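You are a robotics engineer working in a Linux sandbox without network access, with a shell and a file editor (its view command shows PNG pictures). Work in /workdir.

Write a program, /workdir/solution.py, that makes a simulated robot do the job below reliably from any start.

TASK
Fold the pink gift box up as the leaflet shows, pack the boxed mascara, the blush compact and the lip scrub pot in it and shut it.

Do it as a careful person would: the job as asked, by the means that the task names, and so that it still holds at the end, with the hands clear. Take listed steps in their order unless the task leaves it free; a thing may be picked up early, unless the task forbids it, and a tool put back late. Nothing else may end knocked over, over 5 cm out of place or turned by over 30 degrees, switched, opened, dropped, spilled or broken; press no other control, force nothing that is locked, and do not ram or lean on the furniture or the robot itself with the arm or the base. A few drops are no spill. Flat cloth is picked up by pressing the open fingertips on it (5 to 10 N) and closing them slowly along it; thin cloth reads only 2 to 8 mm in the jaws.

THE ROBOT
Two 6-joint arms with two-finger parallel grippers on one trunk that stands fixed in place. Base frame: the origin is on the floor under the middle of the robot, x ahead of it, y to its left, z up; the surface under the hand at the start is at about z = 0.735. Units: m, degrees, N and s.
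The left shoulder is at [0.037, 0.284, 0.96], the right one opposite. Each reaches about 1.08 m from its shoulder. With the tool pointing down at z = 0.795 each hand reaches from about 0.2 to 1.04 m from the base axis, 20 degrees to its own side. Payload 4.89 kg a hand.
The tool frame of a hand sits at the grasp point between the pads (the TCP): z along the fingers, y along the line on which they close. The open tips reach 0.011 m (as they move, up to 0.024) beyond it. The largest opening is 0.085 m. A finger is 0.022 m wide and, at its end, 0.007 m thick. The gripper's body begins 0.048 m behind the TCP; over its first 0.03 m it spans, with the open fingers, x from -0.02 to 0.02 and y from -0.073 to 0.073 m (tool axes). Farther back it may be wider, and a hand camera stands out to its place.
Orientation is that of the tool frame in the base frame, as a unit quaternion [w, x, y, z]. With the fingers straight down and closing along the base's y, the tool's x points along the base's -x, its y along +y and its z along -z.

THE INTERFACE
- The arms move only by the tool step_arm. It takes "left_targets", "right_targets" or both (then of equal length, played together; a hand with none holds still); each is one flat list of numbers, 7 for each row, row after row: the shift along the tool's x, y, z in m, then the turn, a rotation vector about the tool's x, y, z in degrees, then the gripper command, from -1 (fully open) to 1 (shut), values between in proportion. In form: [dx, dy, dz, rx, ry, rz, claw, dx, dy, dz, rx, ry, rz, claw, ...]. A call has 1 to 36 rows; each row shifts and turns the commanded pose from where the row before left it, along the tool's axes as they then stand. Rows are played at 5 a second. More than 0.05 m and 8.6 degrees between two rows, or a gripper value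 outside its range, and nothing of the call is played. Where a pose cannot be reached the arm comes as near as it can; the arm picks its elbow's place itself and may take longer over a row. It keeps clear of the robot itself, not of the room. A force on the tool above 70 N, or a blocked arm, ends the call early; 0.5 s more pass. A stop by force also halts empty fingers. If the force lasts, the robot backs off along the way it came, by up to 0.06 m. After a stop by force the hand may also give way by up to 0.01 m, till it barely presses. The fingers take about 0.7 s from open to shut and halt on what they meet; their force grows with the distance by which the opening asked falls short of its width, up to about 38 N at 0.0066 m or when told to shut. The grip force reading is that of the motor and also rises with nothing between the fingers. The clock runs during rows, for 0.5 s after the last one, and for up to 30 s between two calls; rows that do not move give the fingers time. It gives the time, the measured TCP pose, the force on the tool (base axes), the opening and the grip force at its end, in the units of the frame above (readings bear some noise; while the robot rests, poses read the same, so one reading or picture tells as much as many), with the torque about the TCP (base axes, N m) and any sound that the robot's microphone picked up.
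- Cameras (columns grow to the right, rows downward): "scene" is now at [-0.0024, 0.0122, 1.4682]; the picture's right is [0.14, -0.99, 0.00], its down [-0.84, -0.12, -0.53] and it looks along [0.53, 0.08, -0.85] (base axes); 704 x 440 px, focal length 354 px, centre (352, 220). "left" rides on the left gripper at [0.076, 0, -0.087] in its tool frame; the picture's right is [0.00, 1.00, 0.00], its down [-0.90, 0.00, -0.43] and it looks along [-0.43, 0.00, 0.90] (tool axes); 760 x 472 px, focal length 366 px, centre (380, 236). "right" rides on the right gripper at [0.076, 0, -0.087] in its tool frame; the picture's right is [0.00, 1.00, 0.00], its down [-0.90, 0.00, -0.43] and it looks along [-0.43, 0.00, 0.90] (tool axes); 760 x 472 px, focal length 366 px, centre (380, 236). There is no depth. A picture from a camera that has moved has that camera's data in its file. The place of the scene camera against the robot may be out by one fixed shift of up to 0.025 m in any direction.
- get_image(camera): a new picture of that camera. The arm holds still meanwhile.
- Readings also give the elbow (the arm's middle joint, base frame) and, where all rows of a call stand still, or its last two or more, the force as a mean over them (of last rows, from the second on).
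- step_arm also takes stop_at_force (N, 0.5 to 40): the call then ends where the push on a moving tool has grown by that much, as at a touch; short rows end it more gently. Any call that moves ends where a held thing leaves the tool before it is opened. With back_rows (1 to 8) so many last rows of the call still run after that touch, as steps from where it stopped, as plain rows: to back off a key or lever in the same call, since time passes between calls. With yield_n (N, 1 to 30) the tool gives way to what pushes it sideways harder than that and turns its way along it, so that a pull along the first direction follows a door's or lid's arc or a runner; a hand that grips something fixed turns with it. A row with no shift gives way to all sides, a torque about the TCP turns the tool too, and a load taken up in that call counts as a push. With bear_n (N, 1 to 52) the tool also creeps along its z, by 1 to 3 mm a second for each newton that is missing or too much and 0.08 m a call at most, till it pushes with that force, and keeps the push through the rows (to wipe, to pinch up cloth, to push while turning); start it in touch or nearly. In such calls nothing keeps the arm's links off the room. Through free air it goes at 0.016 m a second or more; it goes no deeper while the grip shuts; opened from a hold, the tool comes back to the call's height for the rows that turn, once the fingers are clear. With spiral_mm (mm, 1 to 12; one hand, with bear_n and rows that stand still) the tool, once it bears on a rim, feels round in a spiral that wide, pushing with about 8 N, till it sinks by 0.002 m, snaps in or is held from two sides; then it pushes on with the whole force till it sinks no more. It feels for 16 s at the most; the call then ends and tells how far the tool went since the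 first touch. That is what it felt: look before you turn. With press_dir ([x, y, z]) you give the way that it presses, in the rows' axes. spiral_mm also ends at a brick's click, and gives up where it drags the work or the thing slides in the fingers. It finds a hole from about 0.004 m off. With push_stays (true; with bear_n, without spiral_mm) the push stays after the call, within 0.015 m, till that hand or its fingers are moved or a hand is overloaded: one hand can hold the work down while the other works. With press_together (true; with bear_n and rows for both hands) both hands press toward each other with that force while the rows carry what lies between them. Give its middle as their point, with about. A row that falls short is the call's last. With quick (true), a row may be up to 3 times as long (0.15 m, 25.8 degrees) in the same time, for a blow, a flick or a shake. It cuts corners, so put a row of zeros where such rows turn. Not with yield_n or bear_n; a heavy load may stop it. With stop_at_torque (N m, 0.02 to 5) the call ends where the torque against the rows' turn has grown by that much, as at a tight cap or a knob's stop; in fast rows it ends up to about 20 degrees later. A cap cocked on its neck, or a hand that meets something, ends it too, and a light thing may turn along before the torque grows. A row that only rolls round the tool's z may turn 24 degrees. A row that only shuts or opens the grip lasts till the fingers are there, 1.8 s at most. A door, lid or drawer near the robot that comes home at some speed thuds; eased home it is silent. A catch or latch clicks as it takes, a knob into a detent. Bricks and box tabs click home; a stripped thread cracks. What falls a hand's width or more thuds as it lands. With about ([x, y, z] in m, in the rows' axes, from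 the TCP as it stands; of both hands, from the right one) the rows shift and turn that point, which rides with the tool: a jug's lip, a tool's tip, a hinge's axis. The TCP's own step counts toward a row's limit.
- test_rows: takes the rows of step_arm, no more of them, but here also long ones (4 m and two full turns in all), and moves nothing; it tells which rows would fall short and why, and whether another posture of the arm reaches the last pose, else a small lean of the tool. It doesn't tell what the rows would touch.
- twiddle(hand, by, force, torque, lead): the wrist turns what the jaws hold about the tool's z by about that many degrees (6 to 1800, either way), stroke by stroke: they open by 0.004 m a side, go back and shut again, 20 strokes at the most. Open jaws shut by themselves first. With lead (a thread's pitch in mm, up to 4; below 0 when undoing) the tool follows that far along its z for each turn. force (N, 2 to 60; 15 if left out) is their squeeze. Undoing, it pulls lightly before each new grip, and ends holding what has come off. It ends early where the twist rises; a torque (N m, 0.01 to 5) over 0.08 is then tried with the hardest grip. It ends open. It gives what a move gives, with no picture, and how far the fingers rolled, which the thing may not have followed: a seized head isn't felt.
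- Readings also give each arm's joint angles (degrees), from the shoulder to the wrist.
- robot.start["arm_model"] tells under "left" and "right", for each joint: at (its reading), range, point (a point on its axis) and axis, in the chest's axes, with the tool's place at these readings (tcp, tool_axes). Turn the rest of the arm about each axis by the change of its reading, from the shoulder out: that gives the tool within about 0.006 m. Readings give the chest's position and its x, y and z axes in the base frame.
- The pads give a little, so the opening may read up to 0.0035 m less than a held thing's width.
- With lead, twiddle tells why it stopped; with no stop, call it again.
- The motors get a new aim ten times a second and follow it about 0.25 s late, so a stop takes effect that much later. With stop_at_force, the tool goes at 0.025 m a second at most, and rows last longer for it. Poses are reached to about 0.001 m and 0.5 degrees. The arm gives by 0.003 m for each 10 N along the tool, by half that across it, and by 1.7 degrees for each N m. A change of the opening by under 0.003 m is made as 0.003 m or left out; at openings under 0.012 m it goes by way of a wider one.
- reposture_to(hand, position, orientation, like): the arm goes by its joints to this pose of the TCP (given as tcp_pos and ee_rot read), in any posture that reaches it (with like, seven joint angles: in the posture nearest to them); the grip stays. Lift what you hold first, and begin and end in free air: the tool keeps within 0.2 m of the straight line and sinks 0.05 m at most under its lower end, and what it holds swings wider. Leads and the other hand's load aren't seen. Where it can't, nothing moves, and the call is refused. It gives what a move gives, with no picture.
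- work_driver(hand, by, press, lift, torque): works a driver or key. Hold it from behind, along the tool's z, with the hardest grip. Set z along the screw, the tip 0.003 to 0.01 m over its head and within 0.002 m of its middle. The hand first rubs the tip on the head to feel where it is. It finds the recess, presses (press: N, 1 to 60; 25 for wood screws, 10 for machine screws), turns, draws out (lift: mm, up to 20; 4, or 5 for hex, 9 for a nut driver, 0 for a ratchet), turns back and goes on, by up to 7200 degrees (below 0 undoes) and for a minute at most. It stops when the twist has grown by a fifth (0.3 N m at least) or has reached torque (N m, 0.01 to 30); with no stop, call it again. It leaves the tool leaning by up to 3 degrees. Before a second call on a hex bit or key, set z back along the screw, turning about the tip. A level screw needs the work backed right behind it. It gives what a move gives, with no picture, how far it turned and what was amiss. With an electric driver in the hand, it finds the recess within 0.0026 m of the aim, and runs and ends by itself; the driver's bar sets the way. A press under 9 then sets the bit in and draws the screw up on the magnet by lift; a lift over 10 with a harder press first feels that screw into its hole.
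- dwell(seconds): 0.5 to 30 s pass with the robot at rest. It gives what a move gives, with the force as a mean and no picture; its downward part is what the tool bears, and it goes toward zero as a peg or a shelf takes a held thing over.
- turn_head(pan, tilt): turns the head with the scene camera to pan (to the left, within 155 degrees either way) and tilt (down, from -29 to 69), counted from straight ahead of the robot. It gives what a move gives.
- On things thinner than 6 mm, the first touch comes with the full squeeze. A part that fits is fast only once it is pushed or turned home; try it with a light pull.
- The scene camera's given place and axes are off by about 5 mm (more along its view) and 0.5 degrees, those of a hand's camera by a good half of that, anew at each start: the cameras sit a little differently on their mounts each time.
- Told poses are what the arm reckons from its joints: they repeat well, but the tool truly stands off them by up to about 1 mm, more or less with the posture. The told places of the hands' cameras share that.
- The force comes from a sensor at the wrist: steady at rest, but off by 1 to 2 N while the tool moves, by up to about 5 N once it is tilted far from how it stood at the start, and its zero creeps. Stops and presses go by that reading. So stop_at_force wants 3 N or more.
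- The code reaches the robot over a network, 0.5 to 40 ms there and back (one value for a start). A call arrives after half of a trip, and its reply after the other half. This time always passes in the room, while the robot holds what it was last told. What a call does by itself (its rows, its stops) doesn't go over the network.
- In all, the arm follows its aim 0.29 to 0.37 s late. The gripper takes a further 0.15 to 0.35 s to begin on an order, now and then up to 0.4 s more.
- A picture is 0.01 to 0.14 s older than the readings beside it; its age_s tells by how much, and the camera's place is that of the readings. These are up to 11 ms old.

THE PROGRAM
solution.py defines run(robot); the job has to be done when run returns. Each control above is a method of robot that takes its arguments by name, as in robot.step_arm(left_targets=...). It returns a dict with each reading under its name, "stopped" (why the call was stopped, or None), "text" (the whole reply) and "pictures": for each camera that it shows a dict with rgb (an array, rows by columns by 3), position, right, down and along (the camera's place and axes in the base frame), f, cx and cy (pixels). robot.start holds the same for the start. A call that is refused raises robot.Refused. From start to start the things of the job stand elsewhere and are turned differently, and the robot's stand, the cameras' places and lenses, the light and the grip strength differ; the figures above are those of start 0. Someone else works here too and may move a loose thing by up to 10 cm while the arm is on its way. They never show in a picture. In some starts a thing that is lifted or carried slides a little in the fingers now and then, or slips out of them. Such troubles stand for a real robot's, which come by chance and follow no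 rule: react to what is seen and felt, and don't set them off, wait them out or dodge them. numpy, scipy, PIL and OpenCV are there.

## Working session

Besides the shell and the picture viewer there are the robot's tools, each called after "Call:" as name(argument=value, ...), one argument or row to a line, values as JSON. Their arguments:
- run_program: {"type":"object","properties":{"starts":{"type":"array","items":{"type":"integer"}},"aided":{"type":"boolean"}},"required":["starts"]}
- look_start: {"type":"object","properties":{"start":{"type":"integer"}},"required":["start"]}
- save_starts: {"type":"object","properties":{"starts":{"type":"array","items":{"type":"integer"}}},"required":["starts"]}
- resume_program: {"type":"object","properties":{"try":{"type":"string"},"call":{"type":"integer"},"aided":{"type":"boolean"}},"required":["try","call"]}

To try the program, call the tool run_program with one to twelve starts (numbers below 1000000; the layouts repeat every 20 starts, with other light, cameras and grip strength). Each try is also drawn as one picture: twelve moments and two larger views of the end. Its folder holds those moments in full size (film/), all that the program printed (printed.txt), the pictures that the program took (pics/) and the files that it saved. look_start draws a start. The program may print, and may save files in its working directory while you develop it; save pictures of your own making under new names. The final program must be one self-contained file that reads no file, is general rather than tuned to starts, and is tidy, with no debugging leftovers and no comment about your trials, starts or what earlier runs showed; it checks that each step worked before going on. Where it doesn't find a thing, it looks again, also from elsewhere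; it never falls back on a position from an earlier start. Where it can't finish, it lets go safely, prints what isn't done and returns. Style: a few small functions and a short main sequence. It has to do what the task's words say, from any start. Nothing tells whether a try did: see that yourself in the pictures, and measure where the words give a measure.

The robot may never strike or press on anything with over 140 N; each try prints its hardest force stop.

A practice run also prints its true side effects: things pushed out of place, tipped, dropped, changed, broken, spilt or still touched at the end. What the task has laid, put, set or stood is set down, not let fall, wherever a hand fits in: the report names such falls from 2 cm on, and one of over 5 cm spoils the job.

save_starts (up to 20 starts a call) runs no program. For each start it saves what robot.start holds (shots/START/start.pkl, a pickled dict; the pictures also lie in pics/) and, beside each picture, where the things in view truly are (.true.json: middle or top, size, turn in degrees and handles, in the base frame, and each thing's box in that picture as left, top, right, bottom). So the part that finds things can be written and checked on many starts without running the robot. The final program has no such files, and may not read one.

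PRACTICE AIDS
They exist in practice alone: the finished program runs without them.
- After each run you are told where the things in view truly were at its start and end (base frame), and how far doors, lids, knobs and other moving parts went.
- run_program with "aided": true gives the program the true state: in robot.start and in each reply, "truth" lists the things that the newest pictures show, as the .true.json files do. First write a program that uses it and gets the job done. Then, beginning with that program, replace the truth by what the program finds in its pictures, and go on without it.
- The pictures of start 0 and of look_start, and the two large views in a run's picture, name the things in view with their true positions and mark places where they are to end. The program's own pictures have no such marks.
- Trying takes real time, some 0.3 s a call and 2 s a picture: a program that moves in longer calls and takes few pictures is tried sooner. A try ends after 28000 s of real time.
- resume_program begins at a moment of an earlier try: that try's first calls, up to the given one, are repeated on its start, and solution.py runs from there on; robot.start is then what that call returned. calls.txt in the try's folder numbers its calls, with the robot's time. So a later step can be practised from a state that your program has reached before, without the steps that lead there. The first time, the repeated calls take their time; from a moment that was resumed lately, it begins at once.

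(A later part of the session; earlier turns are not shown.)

```bash
cd /workdir; cat src/e_steps.py src/z_dev.py build.py
```

```text
# ---------------------------------------------------------------- folding

ON_BASE, ON_BASE_ASIDE = Stop(vec(0, 0.02, CARD), FROM_BACK), Stop(vec(0, 0.048, CARD), attitude(180, (90, 35)))
ON_LID, ON_LID_ASIDE = Stop(vec(0, 0.2, CARD), FROM_BACK), Stop(vec(0, 0.2, CARD), attitude(180, (90, 25), (0, 8)))
ON_LID_FROM_FRONT = Stop(vec(0, 0.165, CARD), FROM_FRONT)
ON_WALL = Stop(vec(0, -0.066, 0.053), attitude(-90, (-90, 12)))

SEE_BASE, SEE_LID = Stop(vec(0, -0.09, 0.14), FROM_FRONT), Stop(vec(0, 0.07, 0.14), FROM_FRONT)
SEE_FRONT, SEE_FLAP = Stop(vec(0.01, -0.11, 0.16), UPRIGHT), Stop(vec(0.02, 0.3, 0.16), attitude(180, (90, 20)))
SEE_BOX = Stop(vec(0.02, 0.04, 0.22), UPRIGHT)


def until(job, what, done, attempt, tries=4):
    """Repeat an attempt, backing off after any trouble, until the check passes."""
    for _ in range(tries):
        try:
            attempt()
            if done():
                return
        except Trouble as trouble:
            print(f"{what}: {trouble}")
            with suppress(Trouble):
                job.lift_hands()
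    raise Trouble(f"{what} did not work")


def pry(hand, box, hinge, out, length, axes):
    """Push on the edge of a flat panel and lift it by friction."""
    edge = hinge + out * (length + 0.0115)
    hand.move(box, Stop(edge + 0.1 * Z, axes), Stop(edge + 0.008 * Z))
    if not hand.move(box, Stop(edge - 0.003 * Z), step=0.0007, stop_at_force=3):
        raise Trouble("the table was not felt beside the card")
    hand.shift(box, -0.004 * out - 0.0003 * Z, step=0.001)

    def on_edge():
        return np.linalg.norm(hand.where(box) - hinge - 0.0065 * out) > length - 0.008
    for _ in range(3):
        hand.press(box, -out, 13, np.zeros((3, 3)))
        if hand.force(box) @ out > 8.5 or not on_edge():
            break
    for angle in range(0, 48, 12):
        if on_edge():
            arc = [length * swing(out, Z, angle + 3 * k) for k in range(5)]
            hand.press(box, -swing(out, Z, angle + 4), 13, np.diff(arc, axis=0))
    hand.back_off(box, 0.025 * out, 0.006)
    hand.rise()


def over_fold_path(part, axes, aside, radius, end):
    """The fingertip's way from under a raised edge to a deep fold, and back out: three lists of stops."""
    scale, floor = part.length / 0.0495, girth(axes, Z) + 0.001

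    def at(out, up, share=1):
        return Stop(part.hinge + part.out * out + Z * (floor + up) + aside * share, axes)

    def on(angle):
        c, s = cos_sin(angle)
        return at(radius * c + 0.0015 * s + 0.0065, radius * s - 0.0015 * c + 0.0005)
    approach = [at(part.length + 0.02, 0.09, 0), at(part.length + 0.02, 0.03, 0), at(part.length + 0.016, 0, 0)]
    lift = [at(0.0125 + out * scale, up * scale, share) for out, up, share in
            ((0.045, 0.001, 0), (0.038, 0.016, 0), (0.025, 0.027, 0.5), (0.008, 0.03, 1), (0, 0.03, 1))]
    return approach, lift + [on(110), on(130)], [on(140), on(end)], [on(angle) for angle in (140, 110, 90, 75)] + [at(0.03, 0.04)]


def over_fold(hand, box, path):
    """Fold a panel far beyond upright and hold it there, so that it springs back to stand."""
    approach, lift, deep, back = path
    hand.move(box, *approach, step=0.02)
    hand.move(box, *lift, step=0.005)
    hand.move(box, *deep, step=0.002)
    hand.wait(8)
    hand.move(box, *back, step=0.006)
    hand.rise()


def lift_edge(job, holder, grip, see, name, axes, path=()):
    """Pry a flat panel up far enough for a fingertip to get under its edge."""
    box, worker, part = job.box, job.other(holder), PANELS[name]
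    hinge, length = (vec(0, -0.119, 0), 0.052) if name == "inner wall" else (part.hinge, part.length)
    beside = Stop(hinge + part.out * (length + 0.015), axes)
    path = [see, above(beside), beside, *path]

    def attempt():
        job.secure(holder, grip, path)
        pry(worker, box, hinge, part.out, length, axes)
        box.expect({"wall top": 12, name: 14} if name == "inner wall" else {name: 25})
        job.look(worker, see, name)
    until(job, f"lifting the {name}", lambda: box.angles[name] + box.angles[part.parent] > 15, attempt)


def stand_up(job, holder, grip, see, name, path, expected, least):
    """Over-fold a lifted panel until it stands at no less than the least angle."""
    box, worker = job.box, job.other(holder)

    def attempt():
        if box.angles[name] < 12:
            lift_edge(job, holder, grip, see, name, path[0][0].axes)
        job.secure(holder, grip, [see, *path[0], *path[2]])
        over_fold(worker, box, path)
        box.expect(expected)
        job.look(worker, see, name)
    until(job, f"folding the {name}", lambda: box.angles[name] > least, attempt)


def fold_sides(job):
    for side in ("left", "right"):
        name = f"{side} side"
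        path = over_fold_path(PANELS[name], FROM_FRONT, -0.03 * Y, 0.03, 167)
        expected = {name: 89, f"{side} front ear": -30, f"{side} back ear": -30}
        stand_up(job, job.left, ON_BASE, SEE_BASE, name, path, expected, 84)


def ear_stop(sx, sy, angle, gap=0.0, up=0.0):
    """The fingertip low behind an ear that stands at an angle."""
    c, s = cos_sin(angle)
    along, normal = vec(-sx * s, sy * c, 0), vec(sx * c, sy * s, 0)
    heading, lean = (180, 25) if sy < 0 else (270 - sx * (90 - max(angle, 0)), 9 * max(s, 0))
    axes = attitude(heading, (90 * sy, lean), (0, sx * min(0, 14 * c)))
    height = 0.007 + up + girth(axes, Z) + np.interp(angle, [0, 45, 90, 150], [0, 0.003, 0.002, 0])
    return Stop(vec(sx * 0.084, sy * 0.0633, height) + 0.044 * along + normal * (0.0015 + girth(axes, normal) + gap), axes)


def fold_ear(job, sx, sy):
    box, hand, name = job.box, job.right, f"{'left' if sx < 0 else 'right'} {'front' if sy < 0 else 'back'} ear"
    grip, force, see = (ON_BASE, 35, SEE_BASE) if sy < 0 else (ON_LID_ASIDE, 25, Stop(vec(0, 0, 0.14), FROM_FRONT))
    approach = [ear_stop(sx, sy, -42, 0.008, 0.08), ear_stop(sx, sy, -42, 0.008)]
    sweep = [ear_stop(sx, sy, angle) for angle in np.linspace(-28, 154, 17)]
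    back = [ear_stop(sx, sy, angle) for angle in (134, 114, 94, 74)] + [ear_stop(sx, sy, 74, 0.004, 0.07)]

    def attempt():
        job.secure(job.left, grip, [see, *approach, *sweep[::2]], force)
        hand.move(box, *approach, step=0.025)
        hand.move(box, *sweep, step=0.008)
        hand.wait(7)
        hand.move(box, *back, step=0.015)
        box.expect({name: 88})
        job.look(hand, see, name)
    until(job, f"folding the {name}", lambda: box.angles[name] > 75, attempt)


def fold_ears(job):
    for sx, sy in ((1, -1), (-1, -1), (-1, 1), (1, 1)):
        fold_ear(job, sx, sy)


def square_side(job, sx):
    """Push a side upright, as the front wall only rolls over ears that stand square."""
    axes = attitude(180, (-90, 20))
    outside_wall = Stop(vec(sx * 0.112, -0.02, 0.036), axes)
    job.secure(job.left, ON_BASE_ASIDE, [SEE_FRONT, outside_wall])
    job.right.move(job.box, above(outside_wall), outside_wall, step=0.025)
    job.right.move(job.box, Stop(vec(sx * 0.0955, -0.02, 0.036)), step=0.003)
    job.right.move(job.box, outside_wall, step=0.004)
    job.right.rise()


def wall_stops(*keys):
    return [Stop(vec(0, y, z), attitude(180, (-90, lean)), opening) for y, z, lean, opening in keys]


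# The ways that raise the front wall, roll it over the ears and squeeze it, as y, z, lean and opening.
RAISE = wall_stops((-0.19, 0.035, 20, 0), (-0.188, 0.0035, 20, 0), (-0.174, 0.0035, 20, 0), (-0.164, 0.019, 20, 0), (-0.151, 0.038, 20, 0))
ROLL = wall_stops((-0.13, 0.062, 25, 0), (-0.101, 0.079, 30, 0.01), (-0.0723, 0.0735, 35, 0.03), (-0.053, 0.0576, 35, 0.04),
                  (-0.0493, 0.041, 28, 0.044), (-0.049, 0.0326, 20, 0.042), (-0.051, 0.0245, 12, 0.037))
SQUEEZE = wall_stops((-0.0535, 0.017, 8, 0.031), (-0.056, 0.011, 3, 0.025), (-0.059, 0.0135, 3, 0.004),
                     (-0.061, 0.015, 5, 0), (-0.0625, 0.016, 5, 0), (-0.0625, 0.016, 5, 0), (-0.0625, 0.014, 0, 0), (-0.0625, 0.012, -2, 0), (-0.0625, 0.012, -2, 0))


def follow_wall(hand, box, stops):
    """Follow a way along the front wall unless it jams, then open and rise."""
    hand.move(box, above(stops[0]), stops[0], step=0.02)
    try:
        for stop in stops[1:]:
            for _ in range(3):
                with suppress(Slipped):
                    hand.move(box, stop, step=0.004, turn=2)
                    break
            if np.linalg.norm(hand.force(box)) > 28:
                raise Trouble("the front wall jams")
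    finally:
        opened = Stop(box.local(hand.tip), None, 0.035)
        with suppress(Slipped):
            hand.move(box, opened, opened, opened)
        with suppress(Slipped):
            hand.move(box, above(opened), step=0.015)
        hand.rise()


def roll_wall(job):
    box, hand = job.box, job.right
    for sx, name in ((1, "right side"), (-1, "left side")):
        if box.angles[name] < 87:
            square_side(job, sx)
    if box.angles["wall top"] + box.angles["inner wall"] < 15:
        lift_edge(job, job.left, ON_BASE_ASIDE, SEE_FRONT, "inner wall", UPRIGHT, RAISE)
    job.secure(job.left, ON_BASE_ASIDE, [SEE_FRONT, *RAISE, *ROLL, *SQUEEZE])
    try:
        wall = box.angles["front wall"]
        follow_wall(hand, box, RAISE * bool(wall < 30) + ROLL * bool(wall < 70) + SQUEEZE)
    finally:
        box.expect({"front wall": 89, "wall top": 78, "inner wall": 101})
        job.look(hand, SEE_FRONT, "front wall")
    if box.angles["front wall"] > 70:
        job.hold(hand, Stop(vec(0, -0.061, 0.053), UPRIGHT), 5)
        hand.press(box, -Z, 25, np.zeros((10, 3)))
        hand.rise()
    else:
        box.expect({"wall top": 50, "inner wall": 50})


def fold_front_wall(job):
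    job.right.heard = ""
    until(job, "locking the front wall", lambda: job.right.heard.count("click") > 1, lambda: roll_wall(job))
    square = ("front wall", "wall top", "inner wall", "left side", "right side", "left front ear", "right front ear")
    job.box.expect(dict.fromkeys(square, 90.0), loose=False)


def flap_grip(wall, flap, opening=0.0, along=0.026):
    """The fingers on the flap's faces, with the back wall and flap at the given angles."""
    tip = vec(0, 0.0666, CARD / 2) + 0.1724 * swing(Y, Z, wall) + along * swing(Y, Z, wall + flap)
    return Stop(tip, attitude(180, (-90, wall + flap - 90)), opening)


def pinch(hand, box, grip):
    hand.move(box, grip._replace(opening=0.015), grip, grip, grip, grip)
    if not 0.001 < hand.read("gripper_width") < 0.006:
        hand.move(box, grip._replace(opening=0.03))
        raise Trouble("the flap is not between the fingers")


def fold_back_wall(job):
    """Raise the back wall by the flap, then lay the lid down again to fold its wings and flap on the table."""
    box, hand = job.box, job.left
    lift_edge(job, job.right, ON_LID_FROM_FRONT, SEE_FLAP, "flap", UPRIGHT)
    approach = [Stop(vec(0, y, z), attitude(180, (90, 55)), 0.03) for y, z in ((0.285, 0.1), (0.285, 0.021), (0.258, 0.021))]
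    up = [flap_grip(*angles) for angles in ((20, 25), (33, 20), (45, 15), (58, 10), (70, 5), (84, 3), (97, 0))]
    down = [flap_grip(*angles) for angles in ((80, 5), (65, 10), (50, 15), (35, 20), (20, 30), (10, 35), (0, 40))]

    def attempt():
        job.secure(job.right, ON_WALL, [SEE_FLAP, *approach, *up], 25)
        hand.move(box, *approach, step=0.012)
        pinch(hand, box, flap_grip(1, 34))
        hand.move(box, *up, step=0.012)
        hand.wait(2)
        hand.move(box, *down, step=0.012)
        hand.wait(3)
        box.expect({"back wall": 5, "lid": 0, "flap": 18})
        job.right.rise()
        job.hold(job.right, ON_LID_FROM_FRONT, 35)
        hand.move(box, *[flap_grip(0, 45, 0.02)] * 3, flap_grip(0, 45, 0.02, 0.06), step=0.012)
        hand.rise()
    until(job, "raising the back wall", lambda: True, attempt)


def fold_lid_parts(job):
    path = over_fold_path(PANELS["flap"], UPRIGHT, 0 * X, 0.026, 147)
    stand_up(job, job.right, ON_LID_FROM_FRONT, SEE_FLAP, "flap", path, {"flap": 84}, 77)
    job.right.rise()
    job.right.move(job.box, SEE_LID)
    for name in ("left wing", "right wing"):
        path = over_fold_path(PANELS[name], FROM_FRONT, -0.01 * Y, 0.026, 172)
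        stand_up(job, job.left, ON_LID, SEE_LID, name, path, {name: 98}, 90)


def lid_stop(wall, lid, lean, along=0.1, gap=0.0):
    """The fingertip on the lid's outer face, with the back wall and lid at the given angles."""
    axes, normal = attitude(180, (90, lean)), swing(Y, Z, wall + lid - 90)
    on_lid = vec(0, 0.0666, CARD / 2) + 0.049 * swing(Y, Z, wall) + along * swing(Y, Z, wall + lid)
    return Stop(on_lid + normal * (CARD / 2 + girth(axes, normal) + gap), axes)


LID_UP = [lid_stop(*key) for key in ((20, 0, 50, 0.108), (35, 0, 50, 0.108), (60, 0, 40, 0.105), (90, 0, 35, 0.105), (90, 10, 35))]
LID_OVER = [lid_stop(90, lid, lean) for lid, lean in ((25, 35), (40, 40), (50, 40))]
LID_IN = [lid_stop(90, lid, 40) for lid in (55, 60, 65, 70, 74, 78, 81)]


def stand_back_wall(job):
    """Lift the lid by its flap, get a fingertip under it and push the back wall up."""
    box, hand = job.box, job.left
    under = [Stop(vec(0, y, z), attitude(180, (90, lean))) for y, z, lean in ((0.27, 0.13, 20), (0.27, 0.05, 50), (0.25, 0.012, 50), (0.225, 0.012, 50))]
    lifts = [flap_grip(wall, flap, 0, 0.018) for wall, flap in ((10, 85), (20, 85), (30, 85), (42, 85))]

    def attempt():
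        job.secure(job.right, ON_WALL, [SEE_FLAP, *lifts, *under, *LID_UP, *LID_OVER, *LID_IN], 25)
        hand.move(box, flap_grip(0, 88, 0.03, 0.08), flap_grip(0, 88, 0.03, 0.018), step=0.02)
        pinch(hand, box, flap_grip(0, 88, 0, 0.018))
        hand.move(box, *lifts, step=0.008)
        hand.wait(3)
        hand.move(box, *[flap_grip(wall, 90, 0, 0.018) for wall in (30, 22, 14)], step=0.008)
        hand.move(box, *[flap_grip(14, 90, 0.02, 0.018)] * 3, flap_grip(14, 90, 0.02, 0.06), step=0.01)
        hand.move(box, *under, step=0.015)
        hand.move(box, *LID_UP, step=0.008)
        hand.wait(5)
        hand.move(box, *[lid_stop(wall, 0, 45, 0.105) for wall in (80, 65, 50, 40)], Stop(vec(0, 0.27, 0.1)), step=0.012)
        job.park(hand)
        job.right.rise(0.2)
        box.expect({"back wall": 45, "lid": 1})
        job.look(job.right, SEE_BOX, "back wall")
    until(job, "standing the back wall", lambda: box.angles["back wall"] > 35, attempt)


# ---------------------------------------------------------------- packing

def locate(job, item):
    """Look for an item where it was last, then over the tray, the box and the table between them."""
    hand, tray, box = job.right, job.around.tray, job.box
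    allowed = outside(job.around.leaflet.local(PLAN), LEAFLET + (0.005, 0.06)) > 0
    spots = [job.places[item.name].origin, tray.origin, box.origin, (tray.origin + box.origin) / 2, tray.origin - 0.15 * Y]
    for spot, height in zip(spots, (0.2, 0.26, 0.26, 0.26, 0.26)):
        hand.move(ROOM, Stop(vec(np.clip(spot[0] + 0.02, 0.37, 0.45 if height > 0.22 else 0.7), spot[1], height), UPRIGHT))
        view = hand.view()
        for other in ITEMS:
            place = find_item(other, view, allowed)
            job.places[other.name] = place or job.places[other.name]
            if other is item:
                found = place
        if found:
            return found
    raise Trouble(f"the {item.name} was not found")


def is_packed(box, item, place):
    """Whether the item lies in the box, out of the way of the wings and flap."""
    ends = box.local(place.world(vec((1, 1, 0), (1, -1, 0), (-1, 1, 0), (-1, -1, 0)) * (*(item.half - item.corner), 0)))
    return np.all(outside(ends - 0.005 * Y, vec(0.071, 0.055)) < -item.corner)


def grasps(job, item, place):
    """Ways to take the item, best first: its frame, turned as the fingers meet it, and their lean."""
    width = item.half[1] + 0.012
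    pads = vec(*[(x, y, 0) for x in (-0.011, 0, 0.011) for y in (-width, width)])

    def cost(way):
        frame, lean = way
        tips = frame.world(pads)
        gaps = [outside(job.places[other.name].local(tips), other.half, other.corner) for other in ITEMS if other is not item]
        gaps += [abs(outside(job.around.tray.local(tips), TRAY)), abs(outside(job.box.local(tips), vec(0.084, 0.063))) - 0.01]
        return 10000 * max(0, 0.014 - np.min(gaps)) + abs(wrap(frame.pose[2] - 200)) + 10 * abs(lean)
    yaws = range(0, 360, 15) if item.corner else (place.pose[2], place.pose[2] + 180)
    return sorted([(Frame(*place.pose[:2], yaw), lean) for yaw in yaws for lean in (0, 12, -12, 22, -22)], key=cost)


def carry(job, item, place):
    """Take the item with a light grip and set it down on the floor of the box."""
    hand, goal = job.right, Frame(*job.box.world((*item.goal, 0))[:2], job.box.pose[2] + item.heading)
    width = 2 * item.half[1]
    for frame, lean in grasps(job, item, place):
        axes = attitude(0, (0, lean))
        grip = Stop(Z * (0.011 + girth(axes, Z) / 2), axes, width + 0.014)
        if all(in_reach(end, {hand: [above(grip), grip, above(grip)]}) for end in (frame, goal)):
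            break
    else:
        raise Trouble(f"the {item.name} is out of reach")
    hand.move(frame, above(grip), above(grip, 0.04))
    if hand.move(frame, grip, step=0.004, stop_at_force=4):
        raise Trouble(f"the fingers met something over the {item.name}")
    grip = grip._replace(opening=width - 0.003)
    try:
        hand.move(frame, grip, grip, grip, grip, grip)
        if hand.read("grasp_force") < 6:
            raise Trouble(f"the {item.name} is not between the fingers")
        hand.move(frame, above(grip, 0.085), step=0.015)
        hand.move(goal, above(grip, 0.085), step=0.02)
        hand.move(goal, above(grip, 0.032), step=0.012)
        hand.move(goal, above(grip, grip.tip[2] - 0.005), step=0.001, stop_at_force=3)
        job.places[item.name] = goal
    finally:
        loosened = Stop(ROOM.local(hand.tip), None, width + 0.007)
        hand.move(ROOM, loosened, loosened, loosened, loosened)
        hand.shift(ROOM, 0.04 * Z, step=0.012)
        hand.rise(0.15)


def pack(job):
    for item in ITEMS:
        def attempt():
            job.look(job.right, SEE_BOX)
            place = locate(job, item)
            if not is_packed(job.box, item, place):
                carry(job, item, place)
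        until(job, f"packing the {item.name}", lambda: is_packed(job.box, item, locate(job, item)), attempt, 5)


# ---------------------------------------------------------------- shutting

def close_lid(job):
    """Bring the lid over while the right fingertip holds the box and guides the flap in, then press it home."""
    box, left, right = job.box, job.left, job.right
    job.look(right, above(ON_WALL, 0.13))
    job.hold(right, ON_WALL, 25)
    left.move(box, Stop(vec(0, 0.27, 0.22), LID_UP[1].axes))
    left.move(box, Stop(vec(0, 0.27, 0.1)), lid_stop(35, 0, 50, 0.108), step=0.02)
    left.move(box, *LID_UP[2:], *LID_OVER, step=0.008)
    for stop in LID_IN:
        left.move(box, stop, step=0.003, stop_at_force=14)
    right.back_off(box, 0.009 * Z, 0.003)
    backstop = attitude(-90, (-90, 25))
    right.move(box, Stop(vec(0, -0.088, 0.06), backstop), Stop(vec(0, -0.088, 0.035)), Stop(vec(0, -0.079, 0.035)), step=0.01)
    left.press(box, -Z, 8, np.zeros((14, 3)))
    left.press(box, -Z, 8, [-0.001 * Y] * 12)
    left.wait(8)
    left.back_off(box, 0.012 * Z, 0.001)
    right.shift(box, vec(0, -0.03, 0.03))
    left.shift(box, vec(0, 0.04, 0.06), step=0.01)
    job.park(left)
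    box.expect({"back wall": 88, "lid": 90, "flap": 88, "left wing": 95, "right wing": 95})
    right.rise(0.2)
    job.look(right, SEE_BOX, "lid")


def shut(job):
    angles = job.box.angles
    until(job, "shutting the lid", lambda: angles["back wall"] + angles["lid"] > 170, lambda: close_lid(job))


STEPS = (("finding the box", survey), ("turning the blank", turn_blank), ("the sides", fold_sides), ("the ears", fold_ears),
         ("the front wall", fold_front_wall), ("the back wall", fold_back_wall), ("the wings and flap", fold_lid_parts),
         ("standing the lid up", stand_back_wall), ("packing", pack), ("shutting the lid", shut))


def run(robot):
    job = Job(robot)
    for number, (_, step) in enumerate(STEPS):
        try:
            step(job)
        except (Trouble, robot.Refused) as trouble:
            print(f"Stopped: {trouble}. Not done: {', '.join(name for name, _ in STEPS[number:])}.")
            break
    for hand in (job.left, job.right):
        with suppress(Trouble, robot.Refused):
            hand.rise(0.16)


# ================================================================ DEV ONLY
import sys, pickle, time, traceback
sys.path.insert(0, '/workdir')
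import lib as _lib, dev as _dev
_SH = {k: v for k, v in _lib.SHORT.items()}; _SH.update({'base': 'B', 'flap': 'FL', 'left wing': 'LW', 'right wing': 'RW'})
_LOG = []
def log(*a):
    _LOG.append(' '.join(str(x) for x in a)); open('log.txt', 'w').write('\n'.join(_LOG) + '\n')
class Spy:
    def __init__(s, r, n=0): s._r = r; s.start = r.start; s.Refused = r.Refused; s.n = n; s.truth = r.start.get('truth'); s.clock = 0; s.tests = 0; s.seen = set()
    def __getattr__(s, k):
        f = getattr(s._r, k)
        def g(**kw):
            r = f(**kw); s.n += 1
            if k == 'test_rows': s.tests += 1; s.test = r['text']; return r
            if 'truth' in r: s.truth = r['truth']
            s.clock = r.get('clock', s.clock)
            if k != 'get_image':
                if r['stopped'] and 'as much as was asked' not in r['stopped']: log(f'   #{s.n} !', r['stopped'][:150])
                for l in _lib.extra(r):
                    if l not in s.seen or 'heard' in l: s.seen.add(l); log(f'   #{s.n} >', l[:250])
            return r
        return g
def _state(job, keys=None):
    r = job.robot
    if not r.truth: return ''
    t = _lib.truth({'truth': r.truth}); s = ''
    if 'pink gift box' in t:
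        F = _dev.true_frame({'truth': r.truth}); d = (job.box.origin - F.o) @ job.box.axes * 1000
        s = f"err({d[0]:.1f},{d[1]:.1f},{wrap(job.box.pose[2]-F.yaw):.1f})"
    return s + ''.join(f" {_SH[k]}={job.box.angles[k]:.0f}/{t[_SH[k]]:.0f}" if _SH[k] in t else f" {_SH[k]}={job.box.angles[k]:.0f}" for k in sorted(keys or job.box.loose))
_agree = agreement; _last = {}
def agreement(view, box):
    a = _agree(view, box); _last['a'] = a; _last['eye'] = view.told_eye; _last['n'] = len(confirmed(view, box)[1])
    if a < 0.58: log('   low agreement', round(a, 2), _last['n'], box.pose.round(3))
    return a
_look = Job.look
def look(job, hand, stop, *unsure):
    before = (job.box.pose.copy(), dict(job.box.angles), set(job.box.loose))
    try: _look(job, hand, stop, *unsure)
    finally:
        _looks.append(dict(n=job.robot.n, hand=hand.name, before=before, after=(job.box.pose.copy(), dict(job.box.angles)), unsure=unsure, eye=_last.get('eye'), mount=hand.camera.mount, colour=hand.camera.table_colour, truth=job.robot.truth)); pickle.dump(_looks, open('looks.pkl', 'wb'))
    log(f" #{job.robot.n} {job.robot.clock:.0f}s look {hand.name[0]} {','.join(unsure)} ({job.box.pose[0]:.3f},{job.box.pose[1]:.3f},{job.box.pose[2]:.1f}) a={_last['a']:.2f}/{_last['n']}", _state(job))
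Job.look = look; _looks = []
_slide = Job.slide
def slide(job, goal, grips):
    log(f' #{job.robot.n} slide', job.box.pose.round(3), '->', goal.pose.round(3), 'tests', job.robot.tests, [g.tip[:2].round(2).tolist() for g in grips.values()]); _slide(job, goal, grips)
Job.slide = slide
_find = find_item
def find_item(item, view, allowed):
    p = _find(item, view, allowed); t = _lib.truth({'truth': _job[0].robot.truth or []}).get(item.name)
    if p is None and t or p is not None and (not t or np.linalg.norm((p.origin - t['centre'])[:2]) > 0.004): log(f'  #{_job[0].robot.n} item', item.name, p and p.pose.round(3), t and t['centre'])
    return p
def _trace(name):
    f = getattr(Hand, name)
    def g(h, *a, **k):
        try: return f(h, *a, **k)
        finally:
            if VERBOSE:
                job = _job[0]; t = _lib.truth({'truth': job.robot.truth or []})
                log(f"      #{job.robot.n} {h.name[0]} {name} {(h.where(job.box)*1000).round(1)} F{h.force(job.box).round(1)} w{h.read('gripper_width')} g{h.read('grasp_force')}", ' '.join(f'{k}={t[k]:.0f}' for k in _SH.values() if k in t and abs(t[k] - _seen.get(k, 0)) > 1.5 and not _seen.update({k: t[k]})))
    setattr(Hand, name, g)
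_seen = {}
for _n in ('move', 'press', 'wait'): _trace(_n)
_job = []
def _dump(job):
    a = job.around
    return dict(box=(job.box.pose, job.box.angles, job.box.loose), around=a and (a.tray.pose, a.leaflet.pose, a.edge), places={k: v.pose for k, v in job.places.items()},
                hands=[(h.tip, h.axes, h.opening, h.pressing, h.camera.mount, h.camera.table_colour) for h in (job.left, job.right)], n=job.robot.n)
def _load(job, d):
    job.box.put(*d['box'][0]); job.box.angles, job.box.loose = d['box'][1:]
    job.around = a = Surroundings.__new__(Surroundings); a.tray, a.leaflet, a.edge = Frame(*d['around'][0]), Frame(*d['around'][1]), d['around'][2]
    job.places = {k: Frame(*v) for k, v in d['places'].items()}; job.robot.n = d['n']
    for h, v in zip((job.left, job.right), d['hands']): h.tip, h.axes, h.opening, h.pressing, h.camera.mount, h.camera.table_colour = v
def run(robot):
    job = Job(Spy(robot)); _job[:] = [job]; first = 0; t0 = time.time(); states = {}
    if RESUME: first = RESUME[1]; states = pickle.load(open(f'/workdir/runs/{RESUME[0]}/states.pkl', 'rb')); _load(job, states[first])
    for k in range(first, min(LAST + 1, len(STEPS))):
        states[k] = pickle.loads(pickle.dumps(_dump(job))); pickle.dump(states, open('states.pkl', 'wb'))
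        log(f'== {k} {STEPS[k][0]} #{job.robot.n} {job.robot.clock:.0f}s real {time.time()-t0:.0f}s')
        try: STEPS[k][1](job)
        except Exception as e:
            log(traceback.format_exc()[-900:], getattr(job.robot, 'test', '')[:400] if 'test' in job.robot.__dict__ else ''); print('FAILED in', k, repr(e)[:200]); break
        if k == 0: a = job.around; log(' tray', a.tray.pose.round(3), 'leaflet', a.leaflet.pose.round(3), 'edge', round(a.edge, 3), job.box.pose.round(3), _state(job), *[h.camera.mount.round(3) for h in (job.left, job.right)])
    else:
        states[k + 1] = _dump(job); pickle.dump(states, open('states.pkl', 'wb'))
    log(f'== end #{job.robot.n} {job.robot.clock:.0f}s real {time.time()-t0:.0f}s', _state(job))
import sys,glob
mode=sys.argv[1]; opt=dict(a.split('=') for a in sys.argv[2:])
s=''.join(open(f).read() for f in sorted(glob.glob('/workdir/src/[a-y]_*.py')))
if mode=='dev':
    res=opt.get('resume'); res=(res.split(':')[0],int(res.split(':')[1])) if res else None
    s+=f"\n\nVERBOSE={int(opt.get('v',0))}; LAST={int(opt.get('last',99))}; RESUME={res!r}\n"+open('/workdir/src/z_dev.py').read()
    if 'exp' in opt: s+='\n'+open(opt['exp']).read()
    if res:
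        import pickle; print('resume at call',pickle.load(open(f'/workdir/runs/{res[0]}/states.pkl','rb'))[res[1]]['n'])
compile(s,'solution.py','exec'); open('/workdir/solution.py','w').write(s); print(len(s.split('\n')),'lines')
```

```bash
cd /workdir; python build.py dev v=1
```

```text
1305 lines
```

Call:
run_program(
  starts=[9,16,8,17,0],
  aided=true,
)

```text
start 9: the program ran to its end; ended at 690 s after 406 calls; force stops 0; side effects: none; picture: runs/059_start9/film.png
truly, at the start (base frame, m): pink gift box middle [0.463, 0.259, 0.736], turned 151.0 degrees; boxed mascara middle [0.401, -0.282, 0.749], turned 169.0 degrees; pink gift box inside top [0.462, 0.258, 0.738], turned 151.0 degrees; blush compact middle [0.433, -0.212, 0.748], turned 152.0 degrees; lip scrub pot middle [0.428, -0.134, 0.749], turned 173.0 degrees; pink gift box left side middle [0.557, 0.206, 0.736], turned to -0.0 degrees (shut 90.0, open 0.0); pink gift box left back ear middle [0.512, 0.127, 0.736], turned to 0.0 degrees (shut 90.0, open 0.0); gift box leaflet middle [0.726, 0.099, 0.868], turned -91.0 degrees; pink gift box back wall middle [0.418, 0.18, 0.736], turned to -0.0 degrees (shut 90.0, open 0.0); pink gift box left front ear middle [0.603, 0.286, 0.736], turned to -0.0 degrees (shut 90.0, open 0.0); spares tray middle [0.422, -0.207, 0.743], turned 164.0 degrees; pink gift box left lid wing middle [0.459, 0.054, 0.736], turned to 0.0 degrees (shut 90.0, open 0.0); pink gift box front wall middle [0.507, 0.339, 0.736], turned to -0.0 degrees (shut 90.0, open 0.0); pink gift box lid middle [0.375, 0.105, 0.736], turned to -0.0 degrees (shut 90.0, open 0.0); pink gift box wall top middle [0.521, 0.363, 0.736], turned to -0.0 degrees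 (shut 90.0, open 0.0); pink gift box inner wall middle [0.535, 0.387, 0.736], turned to -0.0 degrees (shut 90.0, open 0.0)
truly, at the end (base frame, m): pink gift box middle [0.446, 0.262, 0.737], turned 108.0 degrees; pink gift box inside top [0.444, 0.262, 0.738], turned 108.0 degrees; blush compact middle [0.433, -0.212, 0.748], turned 152.0 degrees; lip scrub pot middle [0.428, -0.134, 0.749], turned 173.0 degrees; pink gift box back wall middle [0.359, 0.234, 0.737], turned to -0.0 degrees (shut 90.0, open 0.0); pink gift box right back ear middle [0.326, 0.338, 0.737], turned to 0.0 degrees (shut 90.0, open 0.0); pink gift box right side middle [0.413, 0.366, 0.737], turned to -0.0 degrees (shut 90.0, open 0.0); pink gift box left back ear middle [0.392, 0.131, 0.737], turned to -0.0 degrees (shut 90.0, open 0.0); pink gift box lid middle [0.277, 0.209, 0.737], turned to 0.0 degrees (shut 90.0, open 0.0); pink gift box left side middle [0.478, 0.158, 0.737], turned to 0.0 degrees (shut 90.0, open 0.0); pink gift box front wall middle [0.533, 0.29, 0.737], turned to 0.1 degrees (shut 90.0, open 0.0); pink gift box right lid wing middle [0.244, 0.301, 0.737], turned to 0.4 degrees (shut 90.0, open 0.0); pink gift box left lid wing middle [0.303, 0.115, 0.736], turned to -0.0 degrees (shut 90.0, open 0.0); pink gift box wall top middle [0.559, 0.298, 0.737], turned to -0.0 degrees (shut 90.0, open 0.0); pink gift box right front ear middle [0.501, 0.393, 0.736], turned to 0.0 degrees (shut 90.0, open 0.0); pink gift box left front ear middle [0.566, 0.186, 0.737], turned to 0.2 degrees (shut 90.0, open 0.0)
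truly, parts that move: pink gift box left side turns from 90 (shut) to 0 (open) degrees: -0 at the start, -0 to -0 on the way, 0 at the end; pink gift box left back ear turns from 90 (shut) to 0 (open) degrees: 0 at the start, 0 to 0 on the way, -0 at the end; pink gift box back wall turns from 90 (shut) to 0 (open) degrees: -0 at the start, -0.1 to 0.1 on the way, -0 at the end; pink gift box left front ear turns from 90 (shut) to 0 (open) degrees: -0 at the start, -0 to 0.2 on the way, 0.2 at the end; pink gift box left lid wing turns from 90 (shut) to 0 (open) degrees: 0 at the start, -1.5 to 0 on the way, -0 at the end; pink gift box front wall turns from 90 (shut) to 0 (open) degrees: -0 at the start, -0 to 0.1 on the way, 0.1 at the end; pink gift box lid turns from 90 (shut) to 0 (open) degrees: -0 at the start, -0.1 to 0.1 on the way, 0 at the end; pink gift box wall top turns from 90 (shut) to 0 (open) degrees: -0 at the start, -0 to -0 on the way, -0 at the end
FAILED in 1 Trouble('the blank could not be turned')

start 16: the program ran to its end; ended at 1287 s after 747 calls; force stops 0; side effects: none; picture: runs/059_start16/film.png
truly, at the start (base frame, m): pink gift box middle [0.422, 0.222, 0.736], turned -18.0 degrees; boxed mascara middle [0.433, -0.187, 0.749], turned 154.0 degrees; pink gift box inside top [0.423, 0.224, 0.738], turned -18.0 degrees; blush compact middle [0.482, -0.128, 0.748], turned 137.0 degrees; lip scrub pot middle [0.498, -0.051, 0.749], turned 158.0 degrees; spares tray middle [0.473, -0.12, 0.743], turned 149.0 degrees; gift box leaflet middle [0.695, 0.286, 0.868], turned -104.0 degrees; pink gift box back wall middle [0.451, 0.309, 0.736], turned to -0.0 degrees (shut 90.0, open 0.0); pink gift box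 right back ear middle [0.554, 0.275, 0.736], turned to 0.0 degrees (shut 90.0, open 0.0); pink gift box right side middle [0.526, 0.189, 0.736], turned to -0.0 degrees (shut 90.0, open 0.0); pink gift box lid middle [0.477, 0.391, 0.736], turned to -0.0 degrees (shut 90.0, open 0.0); pink gift box right lid wing middle [0.571, 0.364, 0.736], turned to 0.0 degrees (shut 90.0, open 0.0); pink gift box left back ear middle [0.347, 0.342, 0.736], turned to 0.0 degrees (shut 90.0, open 0.0); pink gift box front wall middle [0.394, 0.135, 0.736], turned to -0.0 degrees (shut 90.0, open 0.0); pink gift box left side middle [0.319, 0.256, 0.736], turned to -0.0 degrees (shut 90.0, open 0.0); pink gift box right front ear middle [0.497, 0.101, 0.736], turned to -0.0 degrees (shut 90.0, open 0.0)
truly, at the end (base frame, m): pink gift box middle [0.448, 0.219, 0.736], turned 0.0 degrees; pink gift box inside top [0.448, 0.221, 0.738], turned 0.0 degrees; pink gift box lid middle [0.448, 0.226, 0.786], turned to 91.9 degrees (shut 90.0, open 0.0); pink gift box back wall middle [0.448, 0.287, 0.761], turned to 87.4 degrees (shut 90.0, open 0.0); pink gift box wall top middle [0.449, 0.156, 0.785], turned to 91.0 degrees (shut 90.0, open 0.0); pink gift box right lid wing middle [0.525, 0.224, 0.768], turned to 100.1 degrees (shut 90.0, open 0.0); pink gift box right back ear middle [0.504, 0.283, 0.761], turned to 89.4 degrees (shut 90.0, open 0.0); pink gift box left back ear middle [0.391, 0.282, 0.761], turned to 89.5 degrees (shut 90.0, open 0.0); pink gift box right side middle [0.532, 0.22, 0.761], turned to 89.8 degrees (shut 90.0, open 0.0); pink gift box lid flap middle [0.449, 0.164, 0.767], turned to 87.7 degrees (shut 90.0, open 0.0); pink gift box left lid wing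 middle [0.371, 0.223, 0.768], turned to 98.3 degrees (shut 90.0, open 0.0); pink gift box inner wall middle [0.449, 0.159, 0.761], turned to 88.2 degrees (shut 90.0, open 0.0); pink gift box left side middle [0.364, 0.219, 0.761], turned to 89.9 degrees (shut 90.0, open 0.0); pink gift box front wall middle [0.449, 0.152, 0.761], turned to 89.4 degrees (shut 90.0, open 0.0); pink gift box right front ear middle [0.503, 0.156, 0.761], turned to 89.6 degrees (shut 90.0, open 0.0); pink gift box left front ear middle [0.394, 0.155, 0.761], turned to 89.6 degrees (shut 90.0, open 0.0)
truly, parts that move: pink gift box back wall turns from 90 (shut) to 0 (open) degrees: -0 at the start, -0 to 90.5 on the way, 87.4 at the end; pink gift box right back ear turns from 90 (shut) to 0 (open) degrees: 0 at the start, -43.2 to 152 on the way, 89.4 at the end; pink gift box right side turns from 90 (shut) to 0 (open) degrees: -0 at the start, -0 to 150.5 on the way, 89.8 at the end; pink gift box lid turns from 90 (shut) to 0 (open) degrees: -0 at the start, -0.7 to 92.6 on the way, 91.9 at the end; pink gift box right lid wing turns from 90 (shut) to 0 (open) degrees: 0 at the start, 0 to 169.4 on the way, 100.1 at the end; pink gift box left back ear turns from 90 (shut) to 0 (open) degrees: 0 at the start, -50.6 to 155.6 on the way, 89.5 at the end; pink gift box front wall turns from 90 (shut) to 0 (open) degrees: -0 at the start, -0 to 90.6 on the way, 89.4 at the end; pink gift box left side turns from 90 (shut) to 0 (open) degrees: -0 at the start, -0 to 152.5 on the way, 89.9 at the end
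FAILED in 9 Trouble('shutting the lid did not work')

start 8: the program ran to its end; ended at 630 s after 352 calls; force stops 0; side effects: gift is still touched; picture: runs/059_start8/film.png
truly, at the start (base frame, m): pink gift box middle [0.478, 0.229, 0.736], turned -29.0 degrees; boxed mascara middle [0.546, -0.075, 0.749], turned 17.0 degrees; pink gift box inside top [0.478, 0.23, 0.738], turned -29.0 degrees; blush compact middle [0.549, -0.152, 0.748], turned 0.0 degrees; lip scrub pot middle [0.59, -0.219, 0.749], turned 21.0 degrees; gift box leaflet middle [0.8, 0.155, 0.868], turned -90.0 degrees; pink gift box right back ear middle [0.616, 0.256, 0.736], turned to 0.0 degrees (shut 90.0, open 0.0); pink gift box right lid wing middle [0.65, 0.34, 0.736], turned to 0.0 degrees (shut 90.0, open 0.0); spares tray middle [0.561, -0.151, 0.743], turned 12.0 degrees; pink gift box right side middle [0.573, 0.177, 0.736], turned to -0.0 degrees (shut 90.0, open 0.0); pink gift box lid middle [0.563, 0.384, 0.736], turned to -0.0 degrees (shut 90.0, open 0.0); pink gift box back wall middle [0.521, 0.309, 0.736], turned to -0.0 degrees (shut 90.0, open 0.0); pink gift box lid flap middle [0.602, 0.456, 0.736], turned to 0.0 degrees (shut 90.0, open 0.0); pink gift box right front ear middle [0.528, 0.096, 0.736], turned to -0.0 degrees (shut 90.0, open 0.0); pink gift box left lid wing middle [0.478, 0.434, 0.736], turned to 0.0 degrees (shut 90.0, open 0.0); pink gift box front wall middle [0.434, 0.149, 0.736], turned to -0.0 degrees (shut 90.0, open 0.0)
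truly, at the end (base frame, m): pink gift box middle [0.482, 0.231, 0.736], turned -3.0 degrees; boxed mascara middle [0.546, -0.075, 0.749], turned 17.0 degrees; pink gift box inside top [0.482, 0.233, 0.738], turned -3.0 degrees; blush compact middle [0.549, -0.152, 0.748], turned 0.0 degrees; lip scrub pot middle [0.59, -0.219, 0.749], turned 21.0 degrees; pink gift box back wall middle [0.486, 0.323, 0.736], turned to 0.0 degrees (shut 90.0, open 0.0); pink gift box left back ear middle [0.429, 0.297, 0.761], turned to 90.6 degrees (shut 90.0, open 0.0); pink gift box right back ear middle [0.542, 0.293, 0.762], turned to 87.7 degrees (shut 90.0, open 0.0); pink gift box left side middle [0.398, 0.236, 0.761], turned to 90.8 degrees (shut 90.0, open 0.0); pink gift box right side middle [0.566, 0.227, 0.761], turned to 88.0 degrees (shut 90.0, open 0.0); pink gift box lid middle [0.491, 0.409, 0.737], turned to -0.0 degrees (shut 90.0, open 0.0); pink gift box inner wall middle [0.478, 0.152, 0.791], turned to 70.4 degrees (shut 90.0, open 0.0); pink gift box left front ear middle [0.424, 0.17, 0.761], turned to 88.0 degrees (shut 90.0, open 0.0); pink gift box right front ear middle [0.534, 0.164, 0.762], turned to 87.2 degrees (shut 90.0, open 0.0); pink gift box wall top middle [0.477, 0.132, 0.777], turned to 32.4 degrees (shut 90.0, open 0.0); pink gift box front wall middle [0.477, 0.148, 0.755], turned to 48.1 degrees (shut 90.0, open 0.0)
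truly, parts that move: pink gift box right back ear turns from 90 (shut) to 0 (open) degrees: 0 at the start, -31.9 to 148.9 on the way, 87.7 at the end; pink gift box right lid wing turns from 90 (shut) to 0 (open) degrees: 0 at the start, 0 to 0 on the way, 0 at the end; pink gift box right side turns from 90 (shut) to 0 (open) degrees: -0 at the start, -0 to 147.7 on the way, 88 at the end; pink gift box lid turns from 90 (shut) to 0 (open) degrees: -0 at the start, -0 to -0 on the way, -0 at the end; pink gift box back wall turns from 90 (shut) to 0 (open) degrees: -0 at the start, -0 to 0.3 on the way, 0 at the end; pink gift box lid flap turns from 90 (shut) to 0 (open) degrees: 0 at the start, 0 to 0.1 on the way, 0.1 at the end; pink gift box right front ear turns from 90 (shut) to 0 (open) degrees: -0 at the start, -31.9 to 152.2 on the way, 87.2 at the end; pink gift box left lid wing turns from 90 (shut) to 0 (open) degrees: 0 at the start, 0 to 0 on the way, 0 at the end
FAILED in 4 Trouble('locking the front wall did not work')

start 17: the program ran to its end; ended at 1090 s after 639 calls; force stops 0; side effects: none; picture: runs/059_start17/film.png
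truly, at the start (base frame, m): pink gift box middle [0.41, 0.139, 0.736], turned 17.0 degrees; boxed mascara middle [0.464, -0.153, 0.749], turned -97.0 degrees; pink gift box inside top [0.409, 0.141, 0.738], turned 17.0 degrees; blush compact middle [0.392, -0.126, 0.748], turned -114.0 degrees; lip scrub pot middle [0.314, -0.136, 0.749], turned -93.0 degrees; gift box leaflet middle [0.693, 0.144, 0.868], turned -74.0 degrees; pink gift box right back ear middle [0.488, 0.257, 0.736], turned to 0.0 degrees (shut 90.0, open 0.0); pink gift box right side middle [0.514, 0.17, 0.736], turned to -0.0 degrees (shut 90.0, open 0.0); pink gift box right lid wing middle [0.452, 0.34, 0.736], turned to 0.0 degrees (shut 90.0, open 0.0); pink gift box right front ear middle [0.54, 0.082, 0.736], turned to -0.0 degrees (shut 90.0, open 0.0); spares tray middle [0.387, -0.137, 0.743], turned -102.0 degrees; pink gift box back wall middle [0.384, 0.227, 0.736], turned to -0.0 degrees (shut 90.0, open 0.0); pink gift box inner wall middle [0.452, -0.001, 0.736], turned to 0.0 degrees (shut 90.0, open 0.0); pink gift box lid middle [0.359, 0.309, 0.736], turned to -0.0 degrees (shut 90.0, open 0.0); pink gift box wall top middle [0.444, 0.025, 0.736], turned to -0.0 degrees (shut 90.0, open 0.0); pink gift box front wall middle [0.436, 0.052, 0.736], turned to -0.0 degrees (shut 90.0, open 0.0)
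truly, at the end (base frame, m): pink gift box middle [0.433, 0.203, 0.736], turned 0.0 degrees; boxed mascara middle [0.431, 0.239, 0.748], turned -180.0 degrees; pink gift box inside top [0.433, 0.205, 0.738], turned 0.0 degrees; blush compact middle [0.395, -0.136, 0.748], turned -113.0 degrees; lip scrub pot middle [0.314, -0.136, 0.749], turned -93.0 degrees; spares tray middle [0.387, -0.137, 0.743], turned -102.0 degrees; pink gift box lid flap middle [0.433, 0.38, 0.873], turned to 83.0 degrees (shut 90.0, open 0.0); pink gift box lid middle [0.433, 0.349, 0.814], turned to 0.6 degrees (shut 90.0, open 0.0); pink gift box left lid wing middle [0.356, 0.339, 0.829], turned to 97.4 degrees (shut 90.0, open 0.0); pink gift box right lid wing middle [0.51, 0.338, 0.829], turned to 98.2 degrees (shut 90.0, open 0.0); pink gift box wall top middle [0.432, 0.14, 0.785], turned to 93.8 degrees (shut 90.0, open 0.0); pink gift box front wall middle [0.432, 0.136, 0.761], turned to 89.4 degrees (shut 90.0, open 0.0); pink gift box left front ear middle [0.378, 0.14, 0.761], turned to 89.6 degrees (shut 90.0, open 0.0); pink gift box inner wall middle [0.432, 0.143, 0.761], turned to 85.3 degrees (shut 90.0, open 0.0); pink gift box right front ear middle [0.487, 0.14, 0.761], turned to 89.6 degrees (shut 90.0, open 0.0); pink gift box back wall middle [0.433, 0.287, 0.754], turned to 44.0 degrees (shut 90.0, open 0.0)
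truly, parts that move: pink gift box right back ear turns from 90 (shut) to 0 (open) degrees: 0 at the start, -40.9 to 151.5 on the way, 89.4 at the end; pink gift box right side turns from 90 (shut) to 0 (open) degrees: -0 at the start, -0 to 149.9 on the way, 89.7 at the end; pink gift box right lid wing turns from 90 (shut) to 0 (open) degrees: 0 at the start, 0 to 165.2 on the way, 98.2 at the end; pink gift box right front ear turns from 90 (shut) to 0 (open) degrees: -0 at the start, -41 to 149.4 on the way, 89.6 at the end; pink gift box back wall turns from 90 (shut) to 0 (open) degrees: -0 at the start, -0 to 44.7 on the way, 44 at the end; pink gift box inner wall turns from 90 (shut) to 0 (open) degrees: 0 at the start, 0 to 108.8 on the way, 85.3 at the end; pink gift box lid turns from 90 (shut) to 0 (open) degrees: -0 at the start, -0.8 to 9.4 on the way, 0.6 at the end; pink gift box wall top turns from 90 (shut) to 0 (open) degrees: -0 at the start, -0 to 97.7 on the way, 93.8 at the end
packing the blush compact: the blush compact is not between the fingers
packing the blush compact: the blush compact is not between the fingers
packing the blush compact: the blush compact is not between the fingers
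packing the blush compact: the blush compact is not between the fingers
packing the blush compact: the blush compact is not between the fingers
FAILED in 8 Trouble('packing the blush compact did not work')

start 0: the program ran to its end; ended at 1308 s after 716 calls; force stops 0; side effects: none; picture: runs/059_start0/film.png
truly, at the start (base frame, m): pink gift box middle [0.449, 0.247, 0.736], turned -12.0 degrees; boxed mascara middle [0.544, -0.105, 0.749], turned -40.0 degrees; pink gift box inside top [0.449, 0.248, 0.738], turned -12.0 degrees; blush compact middle [0.482, -0.15, 0.748], turned -57.0 degrees; lip scrub pot middle [0.447, -0.221, 0.749], turned -36.0 degrees; pink gift box right side middle [0.555, 0.224, 0.736], turned to -0.0 degrees (shut 90.0, open 0.0); pink gift box right front ear middle [0.535, 0.133, 0.736], turned to -0.0 degrees (shut 90.0, open 0.0); pink gift box front wall middle [0.429, 0.157, 0.736], turned to -0.0 degrees (shut 90.0, open 0.0); pink gift box right back ear middle [0.574, 0.312, 0.736], turned to 0.0 degrees (shut 90.0, open 0.0); pink gift box wall top middle [0.423, 0.13, 0.736], turned to -0.0 degrees (shut 90.0, open 0.0); pink gift box back wall middle [0.468, 0.336, 0.736], turned to -0.0 degrees (shut 90.0, open 0.0); pink gift box inner wall middle [0.418, 0.103, 0.736], turned to 0.0 degrees (shut 90.0, open 0.0); pink gift box left side middle [0.342, 0.27, 0.736], turned to -0.0 degrees (shut 90.0, open 0.0); pink gift box left front ear middle [0.323, 0.179, 0.736], turned to -0.0 degrees (shut 90.0, open 0.0); gift box leaflet middle [0.804, 0.191, 0.868], turned -75.0 degrees; pink gift box right lid wing middle [0.582, 0.402, 0.736], turned to 0.0 degrees (shut 90.0, open 0.0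)
truly, at the end (base frame, m): pink gift box middle [0.462, 0.224, 0.736], turned 0.0 degrees; pink gift box inside top [0.462, 0.225, 0.738], turned 0.0 degrees; pink gift box lid middle [0.462, 0.231, 0.785], turned to 92.7 degrees (shut 90.0, open 0.0); pink gift box back wall middle [0.462, 0.291, 0.761], turned to 87.5 degrees (shut 90.0, open 0.0); pink gift box wall top middle [0.462, 0.16, 0.785], turned to 93.7 degrees (shut 90.0, open 0.0); pink gift box right back ear middle [0.518, 0.287, 0.761], turned to 89.4 degrees (shut 90.0, open 0.0); pink gift box right lid wing middle [0.539, 0.228, 0.767], turned to 97.8 degrees (shut 90.0, open 0.0); pink gift box right side middle [0.546, 0.224, 0.761], turned to 89.8 degrees (shut 90.0, open 0.0); pink gift box left back ear middle [0.405, 0.287, 0.761], turned to 89.4 degrees (shut 90.0, open 0.0); pink gift box lid flap middle [0.462, 0.168, 0.765], turned to 87.0 degrees (shut 90.0, open 0.0); pink gift box left lid wing middle [0.384, 0.228, 0.767], turned to 96.6 degrees (shut 90.0, open 0.0); pink gift box inner wall middle [0.462, 0.164, 0.761], turned to 85.4 degrees (shut 90.0, open 0.0); pink gift box front wall middle [0.462, 0.157, 0.761], turned to 89.4 degrees (shut 90.0, open 0.0); pink gift box right front ear middle [0.517, 0.16, 0.761], turned to 89.6 degrees (shut 90.0, open 0.0); pink gift box left side middle [0.378, 0.223, 0.761], turned to 90.3 degrees (shut 90.0, open 0.0); pink gift box left front ear middle [0.407, 0.16, 0.761], turned to 89.6 degrees (shut 90.0, open 0.0)
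truly, parts that move: pink gift box right side turns from 90 (shut) to 0 (open) degrees: -0 at the start, -0 to 146.6 on the way, 89.8 at the end; pink gift box right front ear turns from 90 (shut) to 0 (open) degrees: -0 at the start, -27.9 to 152.3 on the way, 89.6 at the end; pink gift box front wall turns from 90 (shut) to 0 (open) degrees: -0 at the start, -0 to 90.6 on the way, 89.4 at the end; pink gift box right back ear turns from 90 (shut) to 0 (open) degrees: 0 at the start, -27.9 to 152.1 on the way, 89.4 at the end; pink gift box wall top turns from 90 (shut) to 0 (open) degrees: -0 at the start, -0 to 97.3 on the way, 93.7 at the end; pink gift box back wall turns from 90 (shut) to 0 (open) degrees: -0 at the start, -0 to 90.5 on the way, 87.5 at the end; pink gift box inner wall turns from 90 (shut) to 0 (open) degrees: 0 at the start, 0 to 109.2 on the way, 85.4 at the end; pink gift box left side turns from 90 (shut) to 0 (open) degrees: -0 at the start, -0 to 152.3 on the way, 90.3 at the end
packing the blush compact: the blush compact is not between the fingers
FAILED in 9 Trouble('shutting the lid did not work')
```

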